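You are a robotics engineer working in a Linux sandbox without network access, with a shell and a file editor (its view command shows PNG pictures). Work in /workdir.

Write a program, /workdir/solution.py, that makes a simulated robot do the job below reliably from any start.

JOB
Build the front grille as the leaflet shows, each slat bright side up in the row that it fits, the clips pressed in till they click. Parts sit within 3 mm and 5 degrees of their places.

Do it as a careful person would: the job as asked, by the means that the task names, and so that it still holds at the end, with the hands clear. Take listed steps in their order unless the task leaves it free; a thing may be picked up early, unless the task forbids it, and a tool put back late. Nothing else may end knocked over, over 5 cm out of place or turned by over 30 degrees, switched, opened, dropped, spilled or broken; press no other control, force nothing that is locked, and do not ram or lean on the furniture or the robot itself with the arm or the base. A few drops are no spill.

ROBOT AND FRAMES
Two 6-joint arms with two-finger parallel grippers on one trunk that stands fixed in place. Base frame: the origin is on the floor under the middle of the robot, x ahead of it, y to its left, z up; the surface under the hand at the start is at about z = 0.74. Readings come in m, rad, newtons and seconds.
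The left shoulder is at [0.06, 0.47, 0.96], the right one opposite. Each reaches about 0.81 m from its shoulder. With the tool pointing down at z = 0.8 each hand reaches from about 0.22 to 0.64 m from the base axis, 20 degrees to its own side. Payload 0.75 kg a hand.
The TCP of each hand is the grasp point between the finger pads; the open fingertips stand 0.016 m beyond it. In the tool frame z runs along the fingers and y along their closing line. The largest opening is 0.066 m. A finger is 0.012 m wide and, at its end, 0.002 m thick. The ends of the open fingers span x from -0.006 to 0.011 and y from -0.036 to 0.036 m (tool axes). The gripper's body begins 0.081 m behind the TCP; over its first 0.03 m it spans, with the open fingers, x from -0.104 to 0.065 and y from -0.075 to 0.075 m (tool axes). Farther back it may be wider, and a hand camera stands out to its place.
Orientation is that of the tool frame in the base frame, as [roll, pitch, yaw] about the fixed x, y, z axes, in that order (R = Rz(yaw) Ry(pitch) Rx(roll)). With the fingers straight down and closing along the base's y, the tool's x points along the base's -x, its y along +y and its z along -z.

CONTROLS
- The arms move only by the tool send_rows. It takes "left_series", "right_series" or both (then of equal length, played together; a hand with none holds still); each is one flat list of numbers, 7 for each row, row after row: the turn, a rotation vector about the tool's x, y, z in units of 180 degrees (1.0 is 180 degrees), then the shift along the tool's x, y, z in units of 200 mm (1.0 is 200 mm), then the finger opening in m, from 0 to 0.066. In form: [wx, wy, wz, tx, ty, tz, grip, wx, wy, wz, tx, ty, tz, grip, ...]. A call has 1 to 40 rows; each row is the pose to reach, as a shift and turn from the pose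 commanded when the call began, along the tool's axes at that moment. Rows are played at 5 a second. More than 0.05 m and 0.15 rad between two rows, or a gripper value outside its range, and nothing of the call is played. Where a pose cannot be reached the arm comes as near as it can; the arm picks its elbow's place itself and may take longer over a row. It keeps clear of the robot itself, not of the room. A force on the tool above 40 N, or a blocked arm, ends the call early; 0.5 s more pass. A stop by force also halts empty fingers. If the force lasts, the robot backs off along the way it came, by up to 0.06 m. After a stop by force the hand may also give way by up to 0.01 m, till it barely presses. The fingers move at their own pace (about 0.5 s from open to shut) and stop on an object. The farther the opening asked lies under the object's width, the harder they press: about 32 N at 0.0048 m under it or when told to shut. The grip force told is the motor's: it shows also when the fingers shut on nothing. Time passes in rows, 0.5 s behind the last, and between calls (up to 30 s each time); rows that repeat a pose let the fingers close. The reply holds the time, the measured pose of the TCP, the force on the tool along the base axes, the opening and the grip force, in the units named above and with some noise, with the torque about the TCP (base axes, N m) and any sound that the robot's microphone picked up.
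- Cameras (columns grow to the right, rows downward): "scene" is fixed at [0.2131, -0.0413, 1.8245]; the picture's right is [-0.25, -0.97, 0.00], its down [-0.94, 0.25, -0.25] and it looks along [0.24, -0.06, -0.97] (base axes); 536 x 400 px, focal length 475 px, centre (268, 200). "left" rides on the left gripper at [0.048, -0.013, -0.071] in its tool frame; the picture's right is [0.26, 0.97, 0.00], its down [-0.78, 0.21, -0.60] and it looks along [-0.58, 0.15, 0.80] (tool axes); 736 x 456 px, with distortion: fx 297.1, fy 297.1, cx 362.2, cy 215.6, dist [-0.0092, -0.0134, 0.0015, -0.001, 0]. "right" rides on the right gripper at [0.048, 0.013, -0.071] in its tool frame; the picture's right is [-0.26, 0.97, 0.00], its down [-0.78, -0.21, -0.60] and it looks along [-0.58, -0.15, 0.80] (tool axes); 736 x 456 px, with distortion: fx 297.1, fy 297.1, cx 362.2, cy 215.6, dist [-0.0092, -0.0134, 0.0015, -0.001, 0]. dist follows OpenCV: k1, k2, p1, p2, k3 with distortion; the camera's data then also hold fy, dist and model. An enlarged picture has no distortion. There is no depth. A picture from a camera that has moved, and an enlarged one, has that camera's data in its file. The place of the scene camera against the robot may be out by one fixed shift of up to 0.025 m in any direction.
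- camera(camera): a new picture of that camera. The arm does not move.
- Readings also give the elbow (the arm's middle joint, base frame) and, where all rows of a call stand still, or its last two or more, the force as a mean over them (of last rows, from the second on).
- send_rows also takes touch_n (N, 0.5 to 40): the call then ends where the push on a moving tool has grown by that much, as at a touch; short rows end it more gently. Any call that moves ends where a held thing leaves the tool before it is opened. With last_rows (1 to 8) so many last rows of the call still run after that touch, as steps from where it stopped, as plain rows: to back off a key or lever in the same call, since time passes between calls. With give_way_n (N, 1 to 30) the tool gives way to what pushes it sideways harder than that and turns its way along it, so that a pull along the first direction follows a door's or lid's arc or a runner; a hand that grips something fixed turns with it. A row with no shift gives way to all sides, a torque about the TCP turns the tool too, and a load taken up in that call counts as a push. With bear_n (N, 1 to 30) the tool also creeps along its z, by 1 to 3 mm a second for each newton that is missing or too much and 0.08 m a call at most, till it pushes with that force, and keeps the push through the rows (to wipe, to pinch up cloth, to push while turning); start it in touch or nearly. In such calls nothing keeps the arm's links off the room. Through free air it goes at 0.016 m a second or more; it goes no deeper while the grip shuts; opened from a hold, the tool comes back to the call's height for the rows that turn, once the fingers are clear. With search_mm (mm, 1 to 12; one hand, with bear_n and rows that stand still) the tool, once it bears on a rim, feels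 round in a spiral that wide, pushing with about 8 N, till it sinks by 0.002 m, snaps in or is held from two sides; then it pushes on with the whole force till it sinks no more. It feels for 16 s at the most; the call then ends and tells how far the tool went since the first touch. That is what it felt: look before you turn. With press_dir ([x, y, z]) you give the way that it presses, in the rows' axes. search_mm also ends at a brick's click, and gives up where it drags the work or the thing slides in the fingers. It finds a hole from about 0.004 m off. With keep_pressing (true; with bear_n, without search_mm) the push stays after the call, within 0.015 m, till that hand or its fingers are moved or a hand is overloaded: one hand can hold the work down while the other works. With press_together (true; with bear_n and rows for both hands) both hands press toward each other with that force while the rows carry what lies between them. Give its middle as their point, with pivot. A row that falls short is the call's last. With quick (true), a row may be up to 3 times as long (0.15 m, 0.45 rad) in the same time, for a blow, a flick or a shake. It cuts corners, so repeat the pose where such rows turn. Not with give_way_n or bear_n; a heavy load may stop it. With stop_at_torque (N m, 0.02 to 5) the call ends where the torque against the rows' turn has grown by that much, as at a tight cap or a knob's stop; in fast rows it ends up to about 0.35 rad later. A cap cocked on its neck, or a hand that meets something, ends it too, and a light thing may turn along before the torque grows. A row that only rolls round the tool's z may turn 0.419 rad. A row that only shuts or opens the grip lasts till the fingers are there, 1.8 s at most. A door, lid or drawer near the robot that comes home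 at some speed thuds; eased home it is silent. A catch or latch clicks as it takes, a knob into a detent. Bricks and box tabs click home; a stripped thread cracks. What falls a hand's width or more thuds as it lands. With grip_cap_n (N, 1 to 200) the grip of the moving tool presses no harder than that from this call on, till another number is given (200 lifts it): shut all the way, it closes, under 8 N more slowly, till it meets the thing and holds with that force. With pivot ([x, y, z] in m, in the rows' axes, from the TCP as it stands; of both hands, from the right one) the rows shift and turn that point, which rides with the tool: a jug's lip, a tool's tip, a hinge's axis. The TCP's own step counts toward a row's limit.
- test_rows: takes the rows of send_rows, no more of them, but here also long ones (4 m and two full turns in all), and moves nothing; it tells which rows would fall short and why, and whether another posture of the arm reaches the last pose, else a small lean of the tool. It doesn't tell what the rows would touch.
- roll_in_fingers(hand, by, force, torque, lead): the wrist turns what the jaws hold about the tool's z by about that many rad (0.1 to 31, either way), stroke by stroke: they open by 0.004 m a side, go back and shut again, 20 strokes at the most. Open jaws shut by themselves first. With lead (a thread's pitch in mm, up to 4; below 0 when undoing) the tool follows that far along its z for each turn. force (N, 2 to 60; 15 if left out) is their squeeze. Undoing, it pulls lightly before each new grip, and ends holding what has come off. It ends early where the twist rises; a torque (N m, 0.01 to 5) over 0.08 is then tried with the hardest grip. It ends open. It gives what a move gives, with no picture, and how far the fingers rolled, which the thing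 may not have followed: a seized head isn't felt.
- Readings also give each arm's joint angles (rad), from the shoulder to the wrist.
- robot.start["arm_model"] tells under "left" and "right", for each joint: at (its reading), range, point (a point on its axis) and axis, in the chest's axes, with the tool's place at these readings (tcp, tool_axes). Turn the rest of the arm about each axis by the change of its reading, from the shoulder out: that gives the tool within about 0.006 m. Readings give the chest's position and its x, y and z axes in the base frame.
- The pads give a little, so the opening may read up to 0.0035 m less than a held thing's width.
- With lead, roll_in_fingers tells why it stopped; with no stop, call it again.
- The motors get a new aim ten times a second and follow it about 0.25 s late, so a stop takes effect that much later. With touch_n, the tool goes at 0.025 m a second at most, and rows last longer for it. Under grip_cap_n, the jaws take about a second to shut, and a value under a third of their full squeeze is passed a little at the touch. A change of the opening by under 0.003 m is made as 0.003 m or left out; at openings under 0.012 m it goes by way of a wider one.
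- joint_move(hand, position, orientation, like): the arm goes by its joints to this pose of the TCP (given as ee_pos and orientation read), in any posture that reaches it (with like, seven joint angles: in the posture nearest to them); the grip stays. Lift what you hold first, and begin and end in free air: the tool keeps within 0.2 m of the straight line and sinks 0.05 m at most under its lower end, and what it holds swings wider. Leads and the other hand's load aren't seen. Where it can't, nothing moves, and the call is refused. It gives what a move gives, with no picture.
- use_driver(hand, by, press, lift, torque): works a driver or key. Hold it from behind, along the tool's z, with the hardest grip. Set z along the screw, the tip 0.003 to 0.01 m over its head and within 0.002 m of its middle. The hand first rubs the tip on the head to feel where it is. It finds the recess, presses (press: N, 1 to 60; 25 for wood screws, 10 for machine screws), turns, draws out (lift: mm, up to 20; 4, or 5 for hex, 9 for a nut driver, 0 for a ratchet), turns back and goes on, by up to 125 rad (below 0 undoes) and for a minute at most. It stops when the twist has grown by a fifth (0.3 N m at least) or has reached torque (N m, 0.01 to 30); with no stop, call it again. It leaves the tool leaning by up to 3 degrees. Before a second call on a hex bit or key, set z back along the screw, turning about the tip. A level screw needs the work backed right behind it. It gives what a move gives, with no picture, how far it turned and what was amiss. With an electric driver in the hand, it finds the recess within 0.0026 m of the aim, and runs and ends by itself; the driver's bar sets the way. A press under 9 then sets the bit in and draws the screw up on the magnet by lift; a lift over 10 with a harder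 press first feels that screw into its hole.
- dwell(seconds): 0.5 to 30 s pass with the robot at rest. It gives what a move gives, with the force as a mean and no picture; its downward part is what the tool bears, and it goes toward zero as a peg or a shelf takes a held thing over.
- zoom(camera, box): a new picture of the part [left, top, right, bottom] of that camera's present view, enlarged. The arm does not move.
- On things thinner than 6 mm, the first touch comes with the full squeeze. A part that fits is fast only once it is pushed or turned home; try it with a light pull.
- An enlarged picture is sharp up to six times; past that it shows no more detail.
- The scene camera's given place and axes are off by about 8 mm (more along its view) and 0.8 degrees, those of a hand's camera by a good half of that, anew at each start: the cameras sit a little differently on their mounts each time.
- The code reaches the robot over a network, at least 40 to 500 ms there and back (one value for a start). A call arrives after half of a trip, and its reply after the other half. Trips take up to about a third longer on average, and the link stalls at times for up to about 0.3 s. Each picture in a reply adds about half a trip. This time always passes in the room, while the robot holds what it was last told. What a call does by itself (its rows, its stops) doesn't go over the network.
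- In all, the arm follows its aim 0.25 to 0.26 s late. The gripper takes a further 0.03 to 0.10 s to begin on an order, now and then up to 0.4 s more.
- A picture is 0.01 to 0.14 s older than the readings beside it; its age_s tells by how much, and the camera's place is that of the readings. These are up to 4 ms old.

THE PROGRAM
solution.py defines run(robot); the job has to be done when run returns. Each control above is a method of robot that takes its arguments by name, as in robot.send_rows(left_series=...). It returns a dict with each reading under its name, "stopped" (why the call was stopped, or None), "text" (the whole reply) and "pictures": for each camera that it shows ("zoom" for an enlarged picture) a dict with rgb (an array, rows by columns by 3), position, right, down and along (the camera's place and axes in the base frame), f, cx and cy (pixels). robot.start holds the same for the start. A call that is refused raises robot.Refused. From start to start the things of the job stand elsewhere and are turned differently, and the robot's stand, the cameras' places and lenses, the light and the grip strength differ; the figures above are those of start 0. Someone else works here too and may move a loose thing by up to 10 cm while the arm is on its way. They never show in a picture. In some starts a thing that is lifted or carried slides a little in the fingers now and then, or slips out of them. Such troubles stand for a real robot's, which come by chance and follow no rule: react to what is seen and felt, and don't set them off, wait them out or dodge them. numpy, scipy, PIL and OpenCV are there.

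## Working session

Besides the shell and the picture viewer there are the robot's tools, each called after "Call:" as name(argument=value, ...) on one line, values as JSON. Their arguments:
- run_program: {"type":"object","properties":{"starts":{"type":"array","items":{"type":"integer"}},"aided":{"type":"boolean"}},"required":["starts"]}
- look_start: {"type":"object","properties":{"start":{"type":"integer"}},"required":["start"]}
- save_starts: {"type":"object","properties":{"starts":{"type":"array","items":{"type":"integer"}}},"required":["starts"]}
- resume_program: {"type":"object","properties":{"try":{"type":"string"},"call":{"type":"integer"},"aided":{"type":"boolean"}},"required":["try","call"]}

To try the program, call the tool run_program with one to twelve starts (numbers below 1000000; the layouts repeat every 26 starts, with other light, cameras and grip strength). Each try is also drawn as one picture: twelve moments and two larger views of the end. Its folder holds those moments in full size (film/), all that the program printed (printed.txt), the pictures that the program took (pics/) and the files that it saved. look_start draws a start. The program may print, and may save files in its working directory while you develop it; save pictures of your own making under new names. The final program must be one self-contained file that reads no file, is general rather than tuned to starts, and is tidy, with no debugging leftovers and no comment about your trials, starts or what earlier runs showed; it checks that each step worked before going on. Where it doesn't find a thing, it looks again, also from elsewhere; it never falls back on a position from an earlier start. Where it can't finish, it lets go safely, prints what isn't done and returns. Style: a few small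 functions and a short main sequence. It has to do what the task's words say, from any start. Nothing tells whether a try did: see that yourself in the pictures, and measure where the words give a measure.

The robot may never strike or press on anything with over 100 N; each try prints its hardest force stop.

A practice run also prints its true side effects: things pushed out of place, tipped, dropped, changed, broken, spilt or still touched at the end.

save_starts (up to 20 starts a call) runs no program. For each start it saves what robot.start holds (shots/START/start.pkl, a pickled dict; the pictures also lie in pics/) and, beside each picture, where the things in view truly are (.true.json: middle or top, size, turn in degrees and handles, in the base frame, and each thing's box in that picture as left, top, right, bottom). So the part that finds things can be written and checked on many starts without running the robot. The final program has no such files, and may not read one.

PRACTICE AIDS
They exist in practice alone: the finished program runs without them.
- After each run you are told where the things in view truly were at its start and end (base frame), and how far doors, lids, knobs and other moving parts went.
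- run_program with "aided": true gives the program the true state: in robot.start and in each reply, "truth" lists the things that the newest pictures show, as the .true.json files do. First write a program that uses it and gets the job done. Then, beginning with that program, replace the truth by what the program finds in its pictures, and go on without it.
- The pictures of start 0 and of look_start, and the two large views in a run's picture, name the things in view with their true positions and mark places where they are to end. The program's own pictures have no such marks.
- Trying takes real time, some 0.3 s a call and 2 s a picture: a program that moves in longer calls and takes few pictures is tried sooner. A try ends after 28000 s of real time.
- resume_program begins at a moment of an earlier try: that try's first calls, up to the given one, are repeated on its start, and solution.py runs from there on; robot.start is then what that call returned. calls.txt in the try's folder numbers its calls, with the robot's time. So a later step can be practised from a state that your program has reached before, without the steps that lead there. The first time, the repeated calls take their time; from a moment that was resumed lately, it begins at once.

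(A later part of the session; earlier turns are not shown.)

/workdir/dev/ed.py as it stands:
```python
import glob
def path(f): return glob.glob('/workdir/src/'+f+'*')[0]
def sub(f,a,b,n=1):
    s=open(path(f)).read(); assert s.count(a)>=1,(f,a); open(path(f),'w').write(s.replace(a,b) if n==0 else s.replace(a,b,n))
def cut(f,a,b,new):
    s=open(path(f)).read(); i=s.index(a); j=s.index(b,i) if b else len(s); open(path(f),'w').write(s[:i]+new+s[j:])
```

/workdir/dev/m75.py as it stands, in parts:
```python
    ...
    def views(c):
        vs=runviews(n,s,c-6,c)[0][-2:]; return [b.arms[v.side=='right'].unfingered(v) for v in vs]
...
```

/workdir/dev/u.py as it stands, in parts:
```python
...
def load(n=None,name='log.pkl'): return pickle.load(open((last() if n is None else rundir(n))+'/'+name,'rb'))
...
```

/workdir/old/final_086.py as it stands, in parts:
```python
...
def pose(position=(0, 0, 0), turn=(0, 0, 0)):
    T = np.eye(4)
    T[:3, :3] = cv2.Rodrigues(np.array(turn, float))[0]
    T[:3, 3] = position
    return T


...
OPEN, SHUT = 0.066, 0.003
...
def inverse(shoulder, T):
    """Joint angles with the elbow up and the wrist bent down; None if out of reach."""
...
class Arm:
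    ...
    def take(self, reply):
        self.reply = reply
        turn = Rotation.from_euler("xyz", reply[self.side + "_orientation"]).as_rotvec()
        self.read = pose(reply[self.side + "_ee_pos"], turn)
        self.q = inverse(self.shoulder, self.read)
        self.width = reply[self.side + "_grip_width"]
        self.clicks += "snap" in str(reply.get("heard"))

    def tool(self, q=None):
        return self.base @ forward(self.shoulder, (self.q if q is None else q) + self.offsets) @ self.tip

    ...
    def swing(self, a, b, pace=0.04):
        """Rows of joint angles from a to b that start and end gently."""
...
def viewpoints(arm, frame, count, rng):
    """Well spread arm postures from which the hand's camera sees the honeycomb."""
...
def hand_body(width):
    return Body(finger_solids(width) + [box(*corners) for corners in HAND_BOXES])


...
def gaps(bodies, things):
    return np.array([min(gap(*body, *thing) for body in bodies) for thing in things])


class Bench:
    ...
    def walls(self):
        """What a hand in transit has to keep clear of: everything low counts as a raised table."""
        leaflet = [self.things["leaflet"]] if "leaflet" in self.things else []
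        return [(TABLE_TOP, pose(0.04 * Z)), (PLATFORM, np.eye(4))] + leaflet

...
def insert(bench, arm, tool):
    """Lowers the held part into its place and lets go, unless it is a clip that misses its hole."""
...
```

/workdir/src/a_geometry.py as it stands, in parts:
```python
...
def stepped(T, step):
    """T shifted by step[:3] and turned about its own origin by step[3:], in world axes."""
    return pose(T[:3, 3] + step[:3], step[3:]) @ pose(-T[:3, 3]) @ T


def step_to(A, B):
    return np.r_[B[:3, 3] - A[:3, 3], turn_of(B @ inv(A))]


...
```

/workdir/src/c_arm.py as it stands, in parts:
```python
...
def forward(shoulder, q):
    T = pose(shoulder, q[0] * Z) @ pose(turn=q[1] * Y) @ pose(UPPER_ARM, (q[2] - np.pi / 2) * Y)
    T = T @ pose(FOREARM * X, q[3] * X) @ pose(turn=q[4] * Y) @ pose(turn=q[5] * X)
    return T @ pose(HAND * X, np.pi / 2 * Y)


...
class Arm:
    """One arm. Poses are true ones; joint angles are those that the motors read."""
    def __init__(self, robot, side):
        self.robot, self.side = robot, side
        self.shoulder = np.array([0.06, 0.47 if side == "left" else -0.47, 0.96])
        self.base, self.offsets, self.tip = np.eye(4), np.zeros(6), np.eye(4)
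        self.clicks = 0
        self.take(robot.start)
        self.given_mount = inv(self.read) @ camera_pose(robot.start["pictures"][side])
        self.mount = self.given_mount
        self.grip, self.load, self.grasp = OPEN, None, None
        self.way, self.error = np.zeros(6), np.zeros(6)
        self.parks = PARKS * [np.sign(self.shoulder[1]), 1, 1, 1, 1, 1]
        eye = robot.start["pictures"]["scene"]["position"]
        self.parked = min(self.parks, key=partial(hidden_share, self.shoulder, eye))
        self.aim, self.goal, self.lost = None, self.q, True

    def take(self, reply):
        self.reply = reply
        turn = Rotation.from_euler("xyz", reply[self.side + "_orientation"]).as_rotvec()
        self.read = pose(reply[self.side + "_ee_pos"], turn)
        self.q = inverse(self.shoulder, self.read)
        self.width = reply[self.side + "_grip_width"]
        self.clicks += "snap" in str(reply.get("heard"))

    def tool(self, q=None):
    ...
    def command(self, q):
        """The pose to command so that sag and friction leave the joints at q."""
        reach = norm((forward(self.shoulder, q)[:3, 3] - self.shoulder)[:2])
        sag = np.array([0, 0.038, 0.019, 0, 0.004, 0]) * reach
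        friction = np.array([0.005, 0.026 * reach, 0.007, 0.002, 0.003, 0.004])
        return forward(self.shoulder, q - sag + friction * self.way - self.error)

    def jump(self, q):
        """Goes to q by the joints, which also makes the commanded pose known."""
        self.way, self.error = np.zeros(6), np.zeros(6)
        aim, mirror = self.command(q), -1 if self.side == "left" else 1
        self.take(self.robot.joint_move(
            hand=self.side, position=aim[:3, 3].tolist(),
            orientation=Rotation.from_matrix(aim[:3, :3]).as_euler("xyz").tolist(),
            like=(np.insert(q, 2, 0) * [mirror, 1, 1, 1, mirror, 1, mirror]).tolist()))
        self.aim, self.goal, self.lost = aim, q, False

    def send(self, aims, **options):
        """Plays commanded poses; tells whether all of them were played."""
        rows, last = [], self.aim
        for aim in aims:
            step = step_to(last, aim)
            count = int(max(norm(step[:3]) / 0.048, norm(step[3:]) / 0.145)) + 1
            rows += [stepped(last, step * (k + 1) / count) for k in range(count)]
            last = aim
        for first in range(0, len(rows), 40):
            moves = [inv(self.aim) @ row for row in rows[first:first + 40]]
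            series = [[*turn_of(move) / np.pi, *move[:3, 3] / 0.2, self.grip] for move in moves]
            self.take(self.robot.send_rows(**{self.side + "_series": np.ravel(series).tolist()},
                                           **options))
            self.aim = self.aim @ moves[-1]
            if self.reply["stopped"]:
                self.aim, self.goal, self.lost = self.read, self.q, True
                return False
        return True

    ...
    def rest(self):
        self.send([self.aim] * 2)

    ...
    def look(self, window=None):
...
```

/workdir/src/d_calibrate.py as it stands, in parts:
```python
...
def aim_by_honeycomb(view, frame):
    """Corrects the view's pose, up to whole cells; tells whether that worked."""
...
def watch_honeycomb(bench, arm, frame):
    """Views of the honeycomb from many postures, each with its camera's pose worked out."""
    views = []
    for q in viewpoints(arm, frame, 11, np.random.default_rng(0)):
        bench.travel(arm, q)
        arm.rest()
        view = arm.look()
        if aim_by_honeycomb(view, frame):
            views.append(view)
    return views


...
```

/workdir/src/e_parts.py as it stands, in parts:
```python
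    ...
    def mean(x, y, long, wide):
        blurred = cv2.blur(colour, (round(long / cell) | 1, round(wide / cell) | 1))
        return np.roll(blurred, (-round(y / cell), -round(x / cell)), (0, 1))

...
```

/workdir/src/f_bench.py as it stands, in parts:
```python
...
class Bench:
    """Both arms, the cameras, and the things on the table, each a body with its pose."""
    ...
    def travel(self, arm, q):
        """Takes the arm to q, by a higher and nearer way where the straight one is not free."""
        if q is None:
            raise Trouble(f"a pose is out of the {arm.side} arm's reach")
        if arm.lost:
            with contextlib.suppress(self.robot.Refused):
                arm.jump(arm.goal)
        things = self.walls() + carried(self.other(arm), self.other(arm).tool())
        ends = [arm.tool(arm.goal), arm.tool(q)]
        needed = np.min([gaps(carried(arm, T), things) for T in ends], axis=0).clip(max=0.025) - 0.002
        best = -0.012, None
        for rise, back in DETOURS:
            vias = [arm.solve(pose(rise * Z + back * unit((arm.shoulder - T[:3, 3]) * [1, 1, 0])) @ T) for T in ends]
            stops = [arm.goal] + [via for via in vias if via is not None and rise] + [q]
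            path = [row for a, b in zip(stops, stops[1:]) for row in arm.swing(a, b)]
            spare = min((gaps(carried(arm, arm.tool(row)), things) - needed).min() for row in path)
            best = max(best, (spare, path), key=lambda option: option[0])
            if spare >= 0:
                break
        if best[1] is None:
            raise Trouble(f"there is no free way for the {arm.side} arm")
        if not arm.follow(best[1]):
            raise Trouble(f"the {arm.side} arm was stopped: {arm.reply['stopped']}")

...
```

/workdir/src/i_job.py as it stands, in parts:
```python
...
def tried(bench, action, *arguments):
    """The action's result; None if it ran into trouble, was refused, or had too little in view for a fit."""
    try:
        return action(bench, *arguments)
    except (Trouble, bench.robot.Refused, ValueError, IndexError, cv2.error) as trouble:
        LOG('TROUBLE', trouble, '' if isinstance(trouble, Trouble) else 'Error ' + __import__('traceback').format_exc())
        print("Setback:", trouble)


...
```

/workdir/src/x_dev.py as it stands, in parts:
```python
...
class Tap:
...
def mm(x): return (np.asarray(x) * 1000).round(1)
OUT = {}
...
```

```bash
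cd /workdir && cat src/x_dev.py src/x_setup.py src/x_full.py mk.sh; cat runs/*/log.txt 2>/dev/null | grep -a -i "short\|NOTE\|near as" | cut -c1-260 | head -20
```

```text
import pickle
np.set_printoptions(precision=4, suppress=True, linewidth=200)
class Tap:
    def __init__(s, robot): s.robot, s.start, s.log = robot, robot.start, []; s.Refused = robot.Refused; s.truth = robot.start.get('truth'); _tap[:] = [s]; globals()['_log_file'] = 'log.txt'
    def __getattr__(s, name):
        def call(**kw):
            r = getattr(s.robot, name)(**kw)
            s.log.append((name, kw, {k: v for k, v in r.items() if k != 'pictures'})); s.pictures = r.get('pictures')
            if r.get('stopped'): LOG('STOP', name, r['stopped'])
            if r.get('truth'): s.truth = r['truth']
            return r
        return call
def tool(p, yaw=0, lean=0, leandir=0):
    a = np.radians(leandir)
    return pose(p, np.radians(lean) * np.array([np.sin(a), -np.cos(a), 0])) @ turned(Z, yaw) @ DOWN
def park(arm):
    s = np.sign(arm.shoulder[1]); return np.array([s * 1.07, -0.1, 1.6, 0, 1.5, 0])
def slim(v):
    d = dict(v.__dict__); d.pop('rgb'); d.pop('light'); d.pop('warmth'); return d
LOGS = []
def LOG(*a):
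    LOGS.append(' '.join(str(x) for x in a))
    if _log_file: open(_log_file, 'a').write('%s %s\n' % (len(_tap[0].log) if _tap else '', LOGS[-1]))
_log_file = None; _tap = []
def mm(x): return (np.asarray(x) * 1000).round(1)
OUT = {}
def SAVE(b): OUT['cal'] = {a.side: dict(base=a.base, offsets=a.offsets, mount=a.mount, tip=a.tip) for a in b.arms}; OUT['frame'] = b.frame; OUT['scene'] = b.scene_pose; OUT['given'] = {a.side: a.given_mount for a in b.arms}; OUT['shape'] = b.robot.start['pictures']['scene']['rgb'].shape
def truth(b, name):
    return [t for t in b.robot.truth or [] if name in t['name']]
def PEEK(arm):
    arm.look(); n = 'clip' if arm.load.body.radius < 0.05 else 'surround' if len(arm.load.twins) == 1 else 'grille slat'
    OUT.setdefault('peeks', []).append((len(arm.robot.log), arm.side, arm.tool(), arm.held, n, arm.robot.truth))
def NAME(b, work):
    if hasattr(work, 'keywords'): return 'slat %d' % (work.keywords['row'] + 1)
    return {'fit_surround': 'the surround', 'return_stand': 'the stand'}.get(work.__name__, 'clip %d' % (5 - len(b.holes)))
def run(robot):
    robot = Tap(robot)
    for misled in (1, 2, 0):
        bench = Bench(robot)
        ok = tried(bench, Bench.set_up, misled)
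        print(misled, ok, [a.parked[0] for a in bench.arms], sorted(bench.things), mm(bench.frame[:2, 3]) if bench.frame is not None else None)
    OUT['log'] = robot.log; pickle.dump(OUT, open('out.pkl', 'wb'))
_run = run
def run(robot):
    robot = Tap(robot)
    try: _run(robot)
    except Exception:
        import traceback; t = traceback.format_exc(); LOG(t); print(t[-250:])
    finally:
        OUT['log'] = robot.log; pickle.dump(OUT, open('out.pkl', 'wb'))
#!/bin/bash
cd /workdir/src; cat [a-w]_*.py x_dev.py x_$1.py > ../solution.py; python3 -c "import ast;ast.parse(open('../solution.py').read())"
109 short -0.3
153 short -2.9
227 short 0.0
296 short -1.4
348 short 0.5
433 short 0.1
108 short 0.5
152 short 1.8
187 short -0.0
261 short 3.5
290 short 2.7
318 short -0.0
387 short 0.3
466 short 2.6
507 short 2.3
547 short 26.2
581 short 1.8
108 short 1.6
154 short 2.0
224 short 4.9
```

```bash
cd /workdir && cat > src/x_once.py <<'EOF'
def run(robot):
    robot = Tap(robot)
    bench = Bench(robot)
    try: print(tried(bench, Bench.set_up, True))
    finally:
        OUT['log'] = robot.log; pickle.dump(OUT, open('out.pkl', 'wb'))
EOF
./mk.sh once
```

```text
(no output)
```

Call:
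run_program(starts=[1183], aided=true)

```text
start 1183: the program ran to its end; ended at 136 s after 89 calls; force stops 0; side effects: none; picture: runs/089_start1183/film.png
truly, at the start (base frame, m): grille frame middle [0.414, 0.022, 0.755], turned 77.0 degrees; shortest grille slat middle [0.49, 0.385, 0.76], turned 0.0 degrees; short grille slat middle [0.49, 0.505, 0.76], turned 0.0 degrees; medium grille slat middle [0.49, 0.345, 0.76], turned 0.0 degrees; long grille slat middle [0.49, 0.425, 0.76], turned 0.0 degrees; longest grille slat middle [0.49, 0.465, 0.76], turned 0.0 degrees; grille surround middle [0.475, -0.321, 0.747], turned -171.0 degrees; push clip middle [0.604, 0.241, 0.747], turned -50.0 degrees; push clip middle [0.62, 0.127, 0.766], turned -90.0 degrees; push clip middle [0.618, 0.057, 0.752], turned 7.0 degrees; push clip middle [0.609, -0.03, 0.747], turned 60.0 degrees; slat rest middle [0.49, 0.425, 0.746], turned 0.0 degrees; clip stand middle [0.62, 0.1, 0.757], turned -90.0 degrees
truly, at the end (base frame, m): grille frame middle [0.414, 0.022, 0.755], turned 77.0 degrees; shortest grille slat middle [0.49, 0.385, 0.76], turned 0.0 degrees; short grille slat middle [0.49, 0.505, 0.76], turned 0.0 degrees; medium grille slat middle [0.49, 0.345, 0.76], turned 0.0 degrees; long grille slat middle [0.49, 0.425, 0.76], turned 0.0 degrees; longest grille slat middle [0.49, 0.465, 0.76], turned 0.0 degrees; grille surround middle [0.475, -0.321, 0.747], turned -171.0 degrees; push clip middle [0.604, 0.241, 0.747], turned -50.0 degrees; push clip middle [0.62, 0.127, 0.766], turned -90.0 degrees; push clip middle [0.618, 0.057, 0.752], turned 7.0 degrees; push clip middle [0.609, -0.03, 0.747], turned 60.0 degrees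; slat rest middle [0.49, 0.425, 0.746], turned 0.0 degrees
True
```

```bash
cd /workdir && cp old/final_086.py solution.py && python3 - <<'EOF'
import pickle,numpy as np
np.set_printoptions(precision=3,suppress=True,linewidth=200)
L=pickle.load(open('runs/089_start1183/out.pkl','rb'))['log']
for i,(n,kw,r) in enumerate(L[48:62],49):
    print(i,n,{k:len(v)//7 for k,v in kw.items() if 'series' in k},r['t'],r['stopped'],np.array(r['right_joint angles'] if 'right_joint angles' in r else r.get('right_joint_angles')),np.array(r['right_ee_pos']))
print(L[52][2].keys()); print(L[52][2]['text'][:900])
EOF
cat > solution.py <<'EOF'
def run(robot):
    print({k: v for k, v in robot.start.items() if k not in ('pictures', 'arm_model', 'text', 'truth') and 'left' not in k})
    print(robot.start.get('text')[:900])
EOF
```

```text
Traceback (most recent call last):
  File "<stdin>", line 5, in <module>
KeyError: 't'
```

Call:
resume_program(try="088_start1183", call=53)

```text
start 1183: the program ran to its end; ended at 100 s after 0 calls; force stops 0; side effects: none; picture: runs/090_start1183/film.png
truly, at the start (base frame, m): grille frame middle [0.414, 0.022, 0.755], turned 77.0 degrees; shortest grille slat middle [0.49, 0.385, 0.76], turned 0.0 degrees; short grille slat middle [0.49, 0.505, 0.76], turned 0.0 degrees; medium grille slat middle [0.49, 0.345, 0.76], turned 0.0 degrees; long grille slat middle [0.49, 0.425, 0.76], turned 0.0 degrees; longest grille slat middle [0.49, 0.465, 0.76], turned 0.0 degrees; grille surround middle [0.475, -0.321, 0.747], turned -171.0 degrees; push clip middle [0.604, 0.241, 0.747], turned -50.0 degrees; push clip middle [0.62, 0.127, 0.766], turned -90.0 degrees; push clip middle [0.618, 0.057, 0.752], turned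 7.0 degrees; push clip middle [0.609, -0.03, 0.747], turned 60.0 degrees; slat rest middle [0.49, 0.425, 0.746], turned 0.0 degrees; clip stand middle [0.62, 0.1, 0.757], turned -90.0 degrees
truly, at the end (base frame, m): grille frame middle [0.414, 0.022, 0.755], turned 77.0 degrees; shortest grille slat middle [0.49, 0.385, 0.76], turned 0.0 degrees; short grille slat middle [0.49, 0.505, 0.76], turned 0.0 degrees; medium grille slat middle [0.49, 0.345, 0.76], turned 0.0 degrees; long grille slat middle [0.49, 0.425, 0.76], turned 0.0 degrees; longest grille slat middle [0.49, 0.465, 0.76], turned 0.0 degrees; grille surround middle [0.475, -0.321, 0.747], turned -171.0 degrees; push clip middle [0.604, 0.241, 0.747], turned -50.0 degrees; push clip middle [0.62, 0.127, 0.766], turned -90.0 degrees; push clip middle [0.618, 0.057, 0.752], turned 7.0 degrees; push clip middle [0.609, -0.03, 0.747], turned 60.0 degrees; clip stand middle [0.62, 0.1, 0.757], turned -90.0 degrees
{'stopped': None, 't': 100.0, 'right_ee_pos': [0.2212, -0.0416, 0.8259], 'right_orientation': [-3.108, 0.133, -1.189], 'right_wrist_force': [5.3, 5.5, -3.1], 'right_ft_torque': [0.04, -0.06, 0.21], 'right_grip_width': 0.0655, 'right_finger_force': 0.2, 'right_joint angles': [1.182, 0.476, 0.0, 1.717, 0.093, 0.831, -0.827], 'right_elbow': [0.1319, -0.2941, 1.199], 'right hand out of reach, approached as far as the arm can': "row 18 (row 18: the arm would meet the robot's body; short by 0.002 m and 0.052 rad)", "right joints allow a turn about the tool's z of": [0.0, -2.094], 'chest position': [0.0002, 0.0002, 0.9601], 'chest axes': [[1.0, 0.0, 0.0], [0.0, 1.0, 0.0], [0.0, 0.0, 1.0]]}
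t: 100.0
left_ee_pos: [0.0903, 0.9412, 1.0568]
left_orientation: [3.138, 0.152, -1.639]
left_wrist_force: [0.4, 2.9, -0.1]
left_ft_torque: [-0.03, 0.06, -0.06]
left_grip_width: 0.066
left_finger_force: 0.0
left_joint angles: [-1.504, 0.29, 0.0, 1.201, -0.003, 1.499, -0.002]
left_elbow: [0.069, 0.613, 1.2298]
right_ee_pos: [0.2212, -0.0416, 0.8259]
right_orientation: [-3.108, 0.133, -1.189]
right_wrist_force: [5.3, 5.5, -3.1]
right_ft_torque: [0.04, -0.06, 0.21]
right_grip_width: 0.0655
right_finger_force: 0.2
right_joint angles: [1.182, 0.476, 0.0, 1.717, 0.093, 0.831, -0.827]
right_elbow: [0.1319, -0.2941, 1.199]
right hand out of reach, approached as far as the arm can: row 18 (row 18: the arm would meet the robot's body; short by 0.002 m and 0.052 rad)
right joints allow a turn about the tool's z of: [0.0, -2.094]
chest position: [0.0002, 0.0002, 0.9601]
chest axes: [[1.0, 0.0, 0.0],
```

```bash
cd /workdir && cp old/final_086.py solution.py && python3 - <<'EOF'
import pickle,numpy as np,glob,collections,re
C=collections.Counter(); n=0
for f in sorted(glob.glob('runs/0[5-8]*/out.pkl')):
    try: L=pickle.load(open(f,'rb'))['log']
    except Exception as e: continue
    n+=1
    for i,(nm,kw,r) in enumerate(L):
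        for k in r:
            k2=re.sub('left|right','S',k); C[k2]+=1
            if 'reach' in k: print(f[5:-8],i+1,nm,k[:22],r[k][:130],{q:len(v)//7 for q,v in kw.items() if 'series' in q})
print(n,C)
EOF
```

```text
089_start1183 53 send_rows right hand out of reac row 18 (row 18: the arm would meet the robot's body; short by 0.002 m and 0.052 rad) {'right_series': 40}
089_start1183 54 send_rows right hand out of reac row 1 (row 1: the arm would meet the robot's body; short by 0.012 m and 0.122 rad) {'right_series': 6}
089_start1183 57 send_rows right hand out of reac row 1 (row 1: the arm would meet the robot's body; short by 0.017 m and 0.052 rad) {'right_series': 8}
089_start1183 60 send_rows right hand out of reac row 1 (row 1: the arm would meet the robot's body; short by 0.019 m and 0.07 rad) {'right_series': 7}
089_start1183 63 send_rows right hand out of reac row 1 (row 1: the arm would meet the robot's body; short by 0.018 m and 0.07 rad) {'right_series': 7}
089_start1183 66 send_rows right hand out of reac row 1 (row 1: the arm would meet the robot's body; short by 0.015 m and 0.052 rad) {'right_series': 11}
089_start1183 75 send_rows right hand out of reac row 8 (row 8: the arm is stretched; short by 0.004 m and 0.0 rad) {'right_series': 40}
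089_start1183 85 send_rows right hand out of reac row 5 (row 5: the arm would meet the robot's body; short by 0.009 m and 0.017 rad) {'right_series': 16}
115 Counter({'S_ee_pos': 155698, 'S_orientation': 155698, 'S_wrist_force': 155698, 'S_ft_torque': 155698, 'S_grip_width': 155698, 'S_finger_force': 155698, 'S_joint angles': 155698, 'S_elbow': 155698, 'stopped': 98148, 'text': 98148, 't': 77849, 'chest position': 77849, 'chest axes': 77849, "S joints allow a turn about the tool's z of": 77572, 'S_mean force': 46028, 'taken': 13531, '2.00 times; it has an f, cx and cy of its own': 5592, 'truth': 5302, '1.97 times; it has an f, cx and cy of its own': 408, 'heard': 364, '5.97 times; it has an f, cx and cy of its own': 342, '5.96 times; it has an f, cx and cy of its own': 233, '6.02 times; it has an f, cx and cy of its own': 181, 'stops so far': 157, '5.95 times; it has an f, cx and cy of its own': 12, 'S hand out of reach, approached as far as the arm can': 8, 'stopped in row 2 (S hand)': 6, 'stopped in row 6 (S hand)': 6, 'stopped in row 7 (S hand)': 4, 'stopped in row 8 (S hand)': 3, 'stopped in row 10 (S hand)': 2, 'stopped in row 9 (S hand)': 1, 'stopped in row 34 (S hand)': 1, 'stopped in row 12 (S hand)': 1, 'stopped in row 15 (S hand)': 1, 'stopped in row 20 (S hand)': 1, 'stopped in row 5 (S hand)': 1, 'stopped in row 14 (S hand)': 1})
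```

```bash
cd /workdir && ./mk.sh full && cp solution.py tmp/devsol.py && cp old/final_086.py solution.py && cat > dev/vp.py <<'EOF'
import sys,pickle,numpy as np,glob
sys.path.insert(0,'tmp'); import devsol as S
from devsol import *
class R:
    Refused=RuntimeError
    def __init__(s,st): s.start=st
st=pickle.load(open(sorted(glob.glob('shots/*/start.pkl'))[0],'rb'))
b=Bench(R(st))
o=pickle.load(open('runs/089_start1183/out.pkl','rb'))
for a in b.arms:
    a.mount=o['given'][a.side]
    qs=viewpoints(a,o['frame'],11,np.random.default_rng(0))
    last=None
    for q in qs:
        g=gaps([(hand_body(OPEN),a.tool(q))],b.walls())
        w=np.min([gaps([(hand_body(OPEN),a.tool(r))],b.walls()) for r in a.swing(last,q)],axis=0) if last is not None else 0
        print(a.side,q.round(2),a.tool(q)[:3,3].round(3),mm(g),'way',mm(w)); last=q
L=o['log']
for i in (49,52):
    n,kw,r=L[i]; print(i+1,r['right_joint angles'],r['right_ee_pos'])
a=b.arms[1]; a.take(L[50][2]); T0=a.read
rows=np.reshape(L[52][1]['right_series'],(-1,7))
for k,row in enumerate(rows):
    T=T0@pose(row[3:6]*0.2,row[:3]*np.pi); print(k+1,T[:3,3].round(3),inverse(a.shoulder,T).round(2),mm(gaps([(hand_body(OPEN),T)],b.walls())))
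EOF
python3 dev/vp.py
```

```text
left [-0.93  0.42  1.83 -0.05  0.35 -2.24] [0.365 0.056 0.852] [44.8 70.9] way 0
left [-0.39  0.53  1.65 -0.91  0.99 -2.2 ] [0.454 0.166 0.872] [ 60.4 128.3] way [40.4 71.3]
left [-0.37  1.02  0.67 -0.75  1.74 -1.57] [0.508 0.151 0.89 ] [ 87.3 221.7] way [ 63.2 128.3]
left [-0.9   0.76  0.96 -0.02  1.37 -1.48] [0.402 0.031 0.891] [ 92.5 115.7] way [ 76.8 115.7]
left [-0.7   0.24  2.18 -1.79  0.41 -1.2 ] [0.362 0.114 0.886] [70.3 46.3] way [70.3 46.3]
left [-0.96  0.23  1.9   0.4   0.56  0.74] [0.366 0.106 0.906] [94.7 55.3] way [62.  43.6]
left [-1.33  0.3   2.12  1.41  0.74  1.08] [0.293 0.089 0.881] [ 64. -49.] way [ 64. -49.]
left [-1.05  0.53  1.39  0.44  1.09  1.44] [0.384 0.058 0.903] [103.4  47.1] way [ 68.3 -42.3]
left [-0.77  1.    0.58 -0.16  1.58  2.  ] [0.454 0.041 0.87 ] [ 71.3 117.3] way [71.3 54.7]
left [-1.36  0.98  0.75  0.73  1.49  2.2 ] [ 0.309 -0.061  0.879] [ 70.5 -20.3] way [ 54.7 -20.3]
left [-0.52  0.34  1.69 -0.5   0.85  2.23] [0.445 0.166 0.913] [103.2 121.7] way [ 63.6 -17.1]
right [ 0.83  0.83  0.89  0.21  1.23 -2.34] [ 0.434 -0.003  0.883] [ 77.9 124.9] way 0
right [ 1.16  0.36  1.74 -0.65  0.69 -1.78] [ 0.331 -0.039  0.904] [107.3   9.8] way [78.   9.8]
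right [ 1.34  0.95  0.75 -0.72  1.52 -1.46] [0.317 0.051 0.899] [105.1 -10.1] way [105.1 -10.1]
right [ 1.38  0.7   1.44 -0.98  1.09 -1.34] [0.302 0.011 0.859] [ 49.6 -53.8] way [ 49.6 -53.8]
right [0.83 0.23 2.21 2.14 0.26 0.3 ] [ 0.342 -0.096  0.879] [70.3 45.5] way [  1.3 -59.2]
right [0.39 0.53 1.73 1.1  1.05 0.86] [ 0.43  -0.152  0.877] [ 59.1 139.1] way [59.1 58.7]
right [0.85 0.53 1.7  0.84 0.36 1.  ] [ 0.39  -0.014  0.853] [41.3 77.4] way [39.8 77.4]
right [0.57 1.09 0.6  0.78 1.49 1.05] [ 0.482 -0.032  0.872] [ 68.7 181.7] way [44.2 91.7]
right [ 1.01  0.73  1.2  -0.09  0.81  1.9 ] [0.39  0.037 0.856] [ 47.2 103.1] way [38.8 98.3]
right [0.95 0.19 1.98 0.03 0.4  2.  ] [ 0.333 -0.084  0.907] [96.2 45. ] way [54.3 45. ]
right [ 1.07  0.97  0.63 -0.19  1.45  2.26] [0.382 0.036 0.877] [74.1 80.1] way [74.1 54.2]
50 [1.386, 0.7, 0.0, 1.428, -0.974, 1.091, -1.346] [0.2995, 0.0131, 0.8588]
53 [1.182, 0.478, 0.0, 1.716, 0.091, 0.834, -0.824] [0.2212, -0.0412, 0.826]
1 [0.298 0.01  0.869] [ 1.39  0.68  1.44 -0.96  1.11 -1.37] [ 60.6 -48.8]
2 [0.296 0.005 0.889] [ 1.39  0.63  1.45 -0.95  1.13 -1.4 ] [ 80.4 -39.6]
3 [0.295 0.003 0.898] [ 1.39  0.6   1.46 -0.94  1.14 -1.41] [ 90.2 -29.8]
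4 [ 0.297 -0.002  0.893] [ 1.37  0.6   1.47 -0.91  1.12 -1.38] [ 90.4 -29.6]
5 [ 0.293 -0.009  0.882] [ 1.36  0.59  1.49 -0.83  1.1  -1.34] [ 88.7 -28.6]
6 [ 0.287 -0.015  0.872] [ 1.35  0.58  1.51 -0.76  1.08 -1.3 ] [ 77.8 -28.1]
7 [ 0.281 -0.021  0.863] [ 1.33  0.57  1.52 -0.68  1.06 -1.26] [ 67.1 -27.1]
8 [ 0.275 -0.026  0.855] [ 1.32  0.56  1.54 -0.61  1.04 -1.21] [ 57.6 -25. ]
9 [ 0.268 -0.03   0.848] [ 1.31  0.56  1.56 -0.53  1.02 -1.17] [ 49.4 -21.9]
10 [ 0.261 -0.034  0.842] [ 1.29  0.55  1.58 -0.46  1.   -1.13] [ 42.4 -17.7]
11 [ 0.254 -0.037  0.837] [ 1.28  0.54  1.6  -0.38  0.98 -1.09] [ 36.7 -14.6]
12 [ 0.247 -0.039  0.833] [ 1.27  0.53  1.62 -0.31  0.95 -1.04] [ 32.3 -18.2]
13 [ 0.24 -0.04  0.83] [ 1.25  0.52  1.63 -0.24  0.93 -1.  ] [ 29.2 -21.7]
14 [ 0.234 -0.041  0.827] [ 1.24  0.51  1.65 -0.16  0.91 -0.96] [ 27.2 -25.6]
15 [ 0.228 -0.042  0.826] [ 1.23  0.5   1.67 -0.09  0.89 -0.92] [ 26.4 -29.2]
16 [ 0.222 -0.041  0.825] [ 1.21  0.49  1.69 -0.01  0.87 -0.87] [ 26.1 -32.2]
17 [ 0.217 -0.041  0.825] [ 1.2   0.48  1.71  0.06  0.85 -0.83] [ 26.9 -34.6]
18 [ 0.213 -0.039  0.826] [ 1.19  0.47  1.73  0.13  0.82 -0.79] [ 28.6 -36.5]
19 [ 0.209 -0.038  0.827] [ 1.17  0.47  1.74  0.21  0.8  -0.74] [ 28.3 -37.4]
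20 [ 0.207 -0.036  0.829] [ 1.16  0.46  1.76  0.28  0.78 -0.7 ] [ 28.3 -36.4]
21 [ 0.205 -0.034  0.831] [ 1.15  0.45  1.78  0.36  0.76 -0.66] [ 28.8 -37.8]
22 [ 0.204 -0.031  0.834] [ 1.13  0.44  1.8   0.43  0.74 -0.62] [ 29.7 -36.7]
23 [ 0.204 -0.029  0.837] [ 1.12  0.43  1.82  0.5   0.71 -0.57] [ 31.  -35.3]
24 [ 0.205 -0.027  0.84 ] [ 1.11  0.42  1.83  0.58  0.69 -0.53] [ 32.7 -32.4]
25 [ 0.206 -0.024  0.844] [ 1.09  0.41  1.85  0.65  0.67 -0.49] [ 34.7 -29.4]
26 [ 0.209 -0.022  0.848] [ 1.08  0.4   1.87  0.72  0.65 -0.44] [ 37.1 -23.5]
27 [ 0.213 -0.021  0.852] [ 1.07  0.39  1.89  0.8   0.62 -0.4 ] [ 39.6 -17.1]
28 [ 0.217 -0.02   0.856] [ 1.05  0.38  1.91  0.87  0.6  -0.36] [ 42.3 -10.6]
29 [ 0.223 -0.019  0.86 ] [ 1.04  0.37  1.93  0.95  0.58 -0.32] [45.2 -3.8]
30 [ 0.229 -0.019  0.863] [ 1.03  0.36  1.94  1.02  0.56 -0.28] [48.2 -2.5]
31 [ 0.235 -0.019  0.867] [ 1.01  0.35  1.96  1.1   0.53 -0.23] [51.3 -1.2]
32 [ 0.243 -0.02   0.87 ] [ 1.    0.34  1.98  1.17  0.51 -0.19] [54.4  0.9]
33 [ 0.251 -0.022  0.873] [ 0.99  0.33  2.    1.25  0.49 -0.15] [57.4  4.6]
34 [ 0.259 -0.025  0.876] [ 0.97  0.33  2.02  1.32  0.47 -0.11] [59.8 10.3]
35 [ 0.268 -0.028  0.878] [ 0.96  0.32  2.03  1.4   0.44 -0.07] [62.2 15.1]
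36 [ 0.276 -0.032  0.88 ] [ 0.94  0.31  2.05  1.47  0.42 -0.03] [64.3 20.1]
37 [ 0.285 -0.037  0.882] [0.93 0.3  2.07 1.55 0.4  0.01] [66.4 26.3]
38 [ 0.294 -0.043  0.883] [0.92 0.29 2.09 1.63 0.38 0.05] [68.2 31.7]
39 [ 0.303 -0.05   0.883] [0.9  0.28 2.11 1.7  0.35 0.09] [69.8 32.7]
40 [ 0.312 -0.057  0.884] [0.89 0.27 2.13 1.78 0.33 0.13] [71.2 31.5]
```

```bash
cd /workdir && cat > dev/sync.py <<'EOF'
import sys,pickle,numpy as np,glob
sys.path.insert(0,'tmp')
from devsol import *
D=[]
for f in sorted(glob.glob('runs/0[678]*/out.pkl')):
    if '1183' in f: continue
    L=pickle.load(open(f,'rb'))['log']; aim={}
    for i,(n,kw,r) in enumerate(L):
        if n=='joint_move': aim[kw['hand']]=pose(kw['position'],Rotation.from_euler('xyz',kw['orientation']).as_rotvec())
        if n=='send_rows':
            s='left' if 'left_series' in kw else 'right'
            if s not in aim: continue
            row=np.array(kw[s+'_series'][-7:]); aim[s]=aim[s]@pose(row[3:6]*.2,row[:3]*np.pi)
            rd=pose(r[s+'_ee_pos'],Rotation.from_euler('xyz',r[s+'_orientation']).as_rotvec())
            if r['stopped']: aim[s]=rd; continue
            st=step_to(rd,aim[s]); D.append((norm(st[:3]),norm(st[3:]),len(kw[s+'_series'])//7))
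D=np.array(D)
for name,m in (('all',D[:,2]>0),('>=4 rows',D[:,2]>=4),('>=9 rows',D[:,2]>=9)):
    print(name,m.sum(),np.percentile(D[m,0],[50,99,99.9,100]).round(4),np.percentile(D[m,1],[50,99,99.9,100]).round(3))
EOF
python3 dev/sync.py
cat > dev/vp2.py <<'EOF'
import sys,pickle,numpy as np,glob
sys.path.insert(0,'tmp'); import devsol as S
from devsol import *
class R:
    Refused=RuntimeError
    def __init__(s,st): s.start=st
st=pickle.load(open(sorted(glob.glob('shots/*/start.pkl'))[0],'rb'))
b=Bench(R(st))
spread=np.r_[[0.1]*6,0.03,0.03,0.01,0.02,0.02,0.04,[0.02]*6]; W=np.r_[1,1,1,.25,.25,.25]/0.0002
def jac(a,q,point=False):
    def f(x):
        o,ba,s=(x*spread).reshape(3,6)
        T=stepped(pose(a.shoulder),ba)@pose(-a.shoulder)@forward(a.shoulder,q+o)@stepped(a.given_mount,s)
        return T@inv(a.given_mount) if point else T
    T0=f(np.zeros(18)); return np.array([step_to(T0,f(1e-2*e))/1e-2 for e in np.eye(18)]).T
res={}
for f in sorted(glob.glob('runs/085*/out.pkl')+glob.glob('runs/077*/out.pkl')):
    o=pickle.load(open(f,'rb'))
    for a in b.arms:
        work=[]
        for n,kw,r in o['log']:
            if n=='send_rows' and a.side+'_series' in kw and r[a.side+'_ee_pos'][2]<0.8:
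                a.take(r)
                if not work or norm(a.q-work[-1])>0.3: work.append(a.q)
        Jw=np.array([jac(a,q,True)[:3] for q in work])
        solve=Arm.solve
        for th in (-1,-0.02,0.012):
            def sv(T,leeway=0):
                q=solve(a,T)
                return q if q is not None and gaps([(hand_body(OPEN),T)],b.walls()).min()>th else None
            a.solve=sv
            qs=viewpoints(a,o['frame'],11,np.random.default_rng(0))
            J=np.vstack([jac(a,q)*W[:,None] for q in qs]); C=inv(J.T@J+np.eye(18))
            e=np.sqrt(np.einsum('nij,jk,nik->n',Jw,C,Jw))
            res.setdefault(th,[]).append((e.mean(),e.max(),min(gaps([(hand_body(OPEN),a.tool(q))],b.walls()).min() for q in qs)))
for th,v in res.items(): v=np.array(v)*1000; print(th,v.mean(0).round(3),v.max(0).round(3),v.min(0).round(1))
EOF
python3 dev/vp2.py
```

```text
all 68710 [0.0128 0.0351 0.039  0.0693] [0.028 0.06  0.066 0.104]
>=4 rows 36829 [0.0132 0.0362 0.0398 0.0693] [0.029 0.062 0.067 0.104]
>=9 rows 17300 [0.0146 0.0368 0.0408 0.0693] [0.032 0.063 0.068 0.104]
-1 [  0.244   0.36  -27.172] [ 0.353  0.484 37.708] [  0.2   0.2 -55.9]
-0.02 [ 0.243  0.361 -3.213] [ 0.353  0.484 37.708] [  0.2   0.2 -19.9]
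0.012 [ 0.241  0.361 16.879] [ 0.388  0.54  37.708] [ 0.2  0.2 12. ]
```

```bash
cd /workdir && python3 - <<'EOF'
import sys; sys.path.insert(0,'dev')
from ed import sub
sub('c_','''            if self.reply["stopped"]:
''','''            fell_short = "out of reach" in self.reply["text"] or norm((self.aim - self.read)[:3, 3]) > 0.09
            if self.reply["stopped"] or fell_short:
''')
sub('c_','''        self.q = inverse(self.shoulder, self.read)
''','''        self.q = inverse(self.shoulder, self.read)
        if self.q is None:
            self.q = np.delete(reply[self.side + "_joint angles"] * self.signs, 2)
''')
sub('c_','''        self.base, self.offsets, self.tip = np.eye(4), np.zeros(6), np.eye(4)
''','''        self.signs = np.array([-1, 1, 1, 1, -1, 1, -1]) if side == "left" else np.ones(7)
        self.base, self.offsets, self.tip = np.eye(4), np.zeros(6), np.eye(4)
''')
sub('c_','''        aim, mirror = self.command(q), -1 if self.side == "left" else 1
''','''        aim = self.command(q)
''')
sub('c_','''like=(np.insert(q, 2, 0) * [mirror, 1, 1, 1, mirror, 1, mirror]).tolist()''','''like=(np.insert(q, 2, 0) * self.signs).tolist()''')
sub('f_','''arm was stopped: {arm.reply['stopped']}")''','''arm did not arrive: {arm.reply['stopped'] or 'it fell short'}")''')
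sub('d_','''        bench.travel(arm, q)
        arm.rest()
        view = arm.look()
        if aim_by_honeycomb(view, frame):
            views.append(view)
''','''        with contextlib.suppress(Trouble):
            bench.travel(arm, q)
            arm.rest()
            view = arm.look()
            if aim_by_honeycomb(view, frame):
                views.append(view)
''')
sub('i_','''    except (Trouble, bench.robot.Refused, ValueError, IndexError, cv2.error) as trouble:''','''    except Exception as trouble:''')
EOF
grep -n "def watch_honeycomb" -A16 src/d_calibrate.py; grep -n "def set_up" -A34 src/f_bench.py; ./mk.sh once
```

```text
138:def watch_honeycomb(bench, arm, frame):
139-    """Views of the honeycomb from many postures, each with its camera's pose worked out."""
140-    views = []
141-    for q in viewpoints(arm, frame, 11, np.random.default_rng(0)):
142-        with contextlib.suppress(Trouble):
143-            bench.travel(arm, q)
144-            arm.rest()
145-            view = arm.look()
146-            if aim_by_honeycomb(view, frame):
147-                views.append(view)
148-    return views
149-
150-
151-def calibrate(arm, views, frame):
152-    """Makes the true pose of the arm's camera known against the frame."""
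153-    fit_arm(arm, views, 0)
154-    views = [arm.unfingered(view) for view in views]
242:    def set_up(self, trust_scene):
243-        """Ties the scene camera and both arms to the frame; tells whether that worked."""
244-        for arm in self.arms:
245-            arm.jump(arm.parks[0])
246-        scene = self.overview()
247-        self.find_frame(itertools.chain([scene] if trust_scene else [], self.hand_views()))
248-        self.align_scene(scene)
249-        self.note_things(scene)
250-        views = []
251-        for arm in self.arms:
252-            views.append(watch_honeycomb(self, arm, self.frame))
253-            self.park(arm)
254-        scene = self.overview()
255-        self.note_things(scene)
256-        if self.frame_hint(scene)[1] or min(map(len, views)) < 7:
257-            return False
258-        if not all(calibrate(arm, seen, self.frame) for arm, seen in zip(self.arms, views)):
259-            return False
260-        for arm in self.arms:
261-            find_fingers(self, arm)
262-        SAVE(self)
263-        return True
```

Call:
run_program(starts=[1183], aided=true)

```text
start 1183: the program ran to its end; ended at 153 s after 87 calls; force stops 0; side effects: none; picture: runs/091_start1183/film.png
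truly, at the start (base frame, m): grille frame middle [0.414, 0.022, 0.755], turned 77.0 degrees; shortest grille slat middle [0.49, 0.385, 0.76], turned 0.0 degrees; short grille slat middle [0.49, 0.505, 0.76], turned 0.0 degrees; medium grille slat middle [0.49, 0.345, 0.76], turned 0.0 degrees; long grille slat middle [0.49, 0.425, 0.76], turned 0.0 degrees; longest grille slat middle [0.49, 0.465, 0.76], turned 0.0 degrees; grille surround middle [0.475, -0.321, 0.747], turned -171.0 degrees; push clip middle [0.604, 0.241, 0.747], turned -50.0 degrees; push clip middle [0.62, 0.127, 0.766], turned -90.0 degrees; push clip middle [0.618, 0.057, 0.752], turned 7.0 degrees; push clip middle [0.609, -0.03, 0.747], turned 60.0 degrees; slat rest middle [0.49, 0.425, 0.746], turned 0.0 degrees; clip stand middle [0.62, 0.1, 0.757], turned -90.0 degrees
truly, at the end (base frame, m): grille frame middle [0.414, 0.022, 0.755], turned 77.0 degrees; shortest grille slat middle [0.49, 0.385, 0.76], turned 0.0 degrees; short grille slat middle [0.49, 0.505, 0.76], turned 0.0 degrees; medium grille slat middle [0.49, 0.345, 0.76], turned 0.0 degrees; long grille slat middle [0.49, 0.425, 0.76], turned 0.0 degrees; longest grille slat middle [0.49, 0.465, 0.76], turned 0.0 degrees; grille surround middle [0.475, -0.321, 0.747], turned -171.0 degrees; push clip middle [0.604, 0.241, 0.747], turned -50.0 degrees; push clip middle [0.62, 0.127, 0.766], turned -90.0 degrees; push clip middle [0.618, 0.057, 0.752], turned 7.0 degrees; push clip middle [0.609, -0.03, 0.747], turned 60.0 degrees; slat rest middle [0.49, 0.425, 0.746], turned 0.0 degrees
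True
```

```bash
cd /workdir && cp old/final_086.py solution.py && python3 - <<'EOF'
import pickle,numpy as np
np.set_printoptions(precision=3,suppress=True,linewidth=200)
L=pickle.load(open('runs/091_start1183/out.pkl','rb'))['log']
for i,(n,kw,r) in enumerate(L[48:],49):
    if 't' in r: print(i,n,{k:len(v)//7 for k,v in kw.items() if 'series' in k},r['t'],r['stopped'],np.array(r['right_joint angles']),np.array(r['right_ee_pos']),[v[:60] for k,v in r.items() if 'reach' in k])
EOF
```

```text
50 send_rows {'right_series': 6} 94.0 None [ 1.386  0.698  0.     1.431 -0.976  1.089 -1.344] [0.3   0.012 0.859] []
51 send_rows {'right_series': 2} 95.0 None [ 1.386  0.698  0.     1.431 -0.976  1.089 -1.344] [0.3   0.012 0.859] []
53 send_rows {'right_series': 40} 99.5 None [ 1.182  0.478  0.     1.716  0.091  0.834 -0.827] [ 0.221 -0.041  0.826] ["row 18 (row 18: the arm would meet the robot's body; short b"]
54 joint_move {} 100.3 None [ 1.182  0.478  0.     1.716  0.093  0.831 -0.827] [ 0.222 -0.041  0.826] []
55 send_rows {'right_series': 33} 107.5 None [0.389 0.525 0.    1.728 1.094 1.044 0.853] [ 0.43  -0.152  0.876] []
56 send_rows {'right_series': 2} 108.5 None [0.389 0.525 0.    1.728 1.094 1.044 0.853] [ 0.43  -0.152  0.876] []
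58 send_rows {'right_series': 7} 110.8 None [0.857 0.532 0.    1.7   0.85  0.353 0.993] [ 0.388 -0.013  0.853] []
59 send_rows {'right_series': 2} 111.8 None [0.857 0.532 0.    1.7   0.85  0.353 0.993] [ 0.388 -0.013  0.853] []
61 send_rows {'right_series': 7} 114.1 None [0.565 1.08  0.    0.614 0.775 1.482 1.04 ] [ 0.484 -0.036  0.868] []
62 send_rows {'right_series': 2} 115.1 None [0.565 1.08  0.    0.613 0.775 1.482 1.04 ] [ 0.484 -0.036  0.868] []
64 send_rows {'right_series': 11} 118.2 None [ 1.016  0.733  0.     1.192 -0.08   0.81   1.89 ] [0.389 0.039 0.857] []
65 send_rows {'right_series': 2} 119.2 None [ 1.016  0.731  0.     1.192 -0.082  0.808  1.89 ] [0.389 0.039 0.857] []
67 send_rows {'right_series': 7} 121.5 None [0.953 0.19  0.    1.981 0.024 0.389 2.004] [ 0.332 -0.084  0.907] []
68 send_rows {'right_series': 2} 122.5 None [0.953 0.19  0.    1.981 0.024 0.387 2.004] [ 0.332 -0.084  0.907] []
70 send_rows {'right_series': 8} 125.0 None [ 1.068  0.976  0.     0.623 -0.187  1.456  2.258] [0.381 0.037 0.875] []
71 send_rows {'right_series': 2} 126.0 None [ 1.068  0.976  0.     0.621 -0.187  1.456  2.258] [0.381 0.037 0.875] []
73 send_rows {'right_series': 40} 134.9 None [-1.503  0.304  0.     1.197  0.     1.504  0.   ] [ 0.093 -0.942  1.052] []
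78 send_rows {'left_series': 17} 143.9 None [-1.503  0.3    0.     1.201  0.002  1.504  0.   ] [ 0.092 -0.941  1.052] []
79 send_rows {'left_series': 2} 145.1 None [-1.503  0.3    0.     1.201  0.002  1.504  0.   ] [ 0.092 -0.941  1.052] []
81 send_rows {'left_series': 2} 146.4 None [-1.503  0.298  0.     1.201  0.002  1.504  0.   ] [ 0.092 -0.941  1.052] []
83 send_rows {'right_series': 16} 150.4 None [-0.403  0.248  0.     1.885 -0.005  1.028 -0.401] [ 0.41  -0.621  0.877] []
84 send_rows {'right_series': 2} 151.6 None [-0.401  0.248  0.     1.885 -0.007  1.033 -0.401] [ 0.41  -0.62   0.877] []
86 send_rows {'right_series': 2} 152.9 None [-0.401  0.246  0.     1.885 -0.005  1.03  -0.407] [ 0.41  -0.62   0.877] []
```

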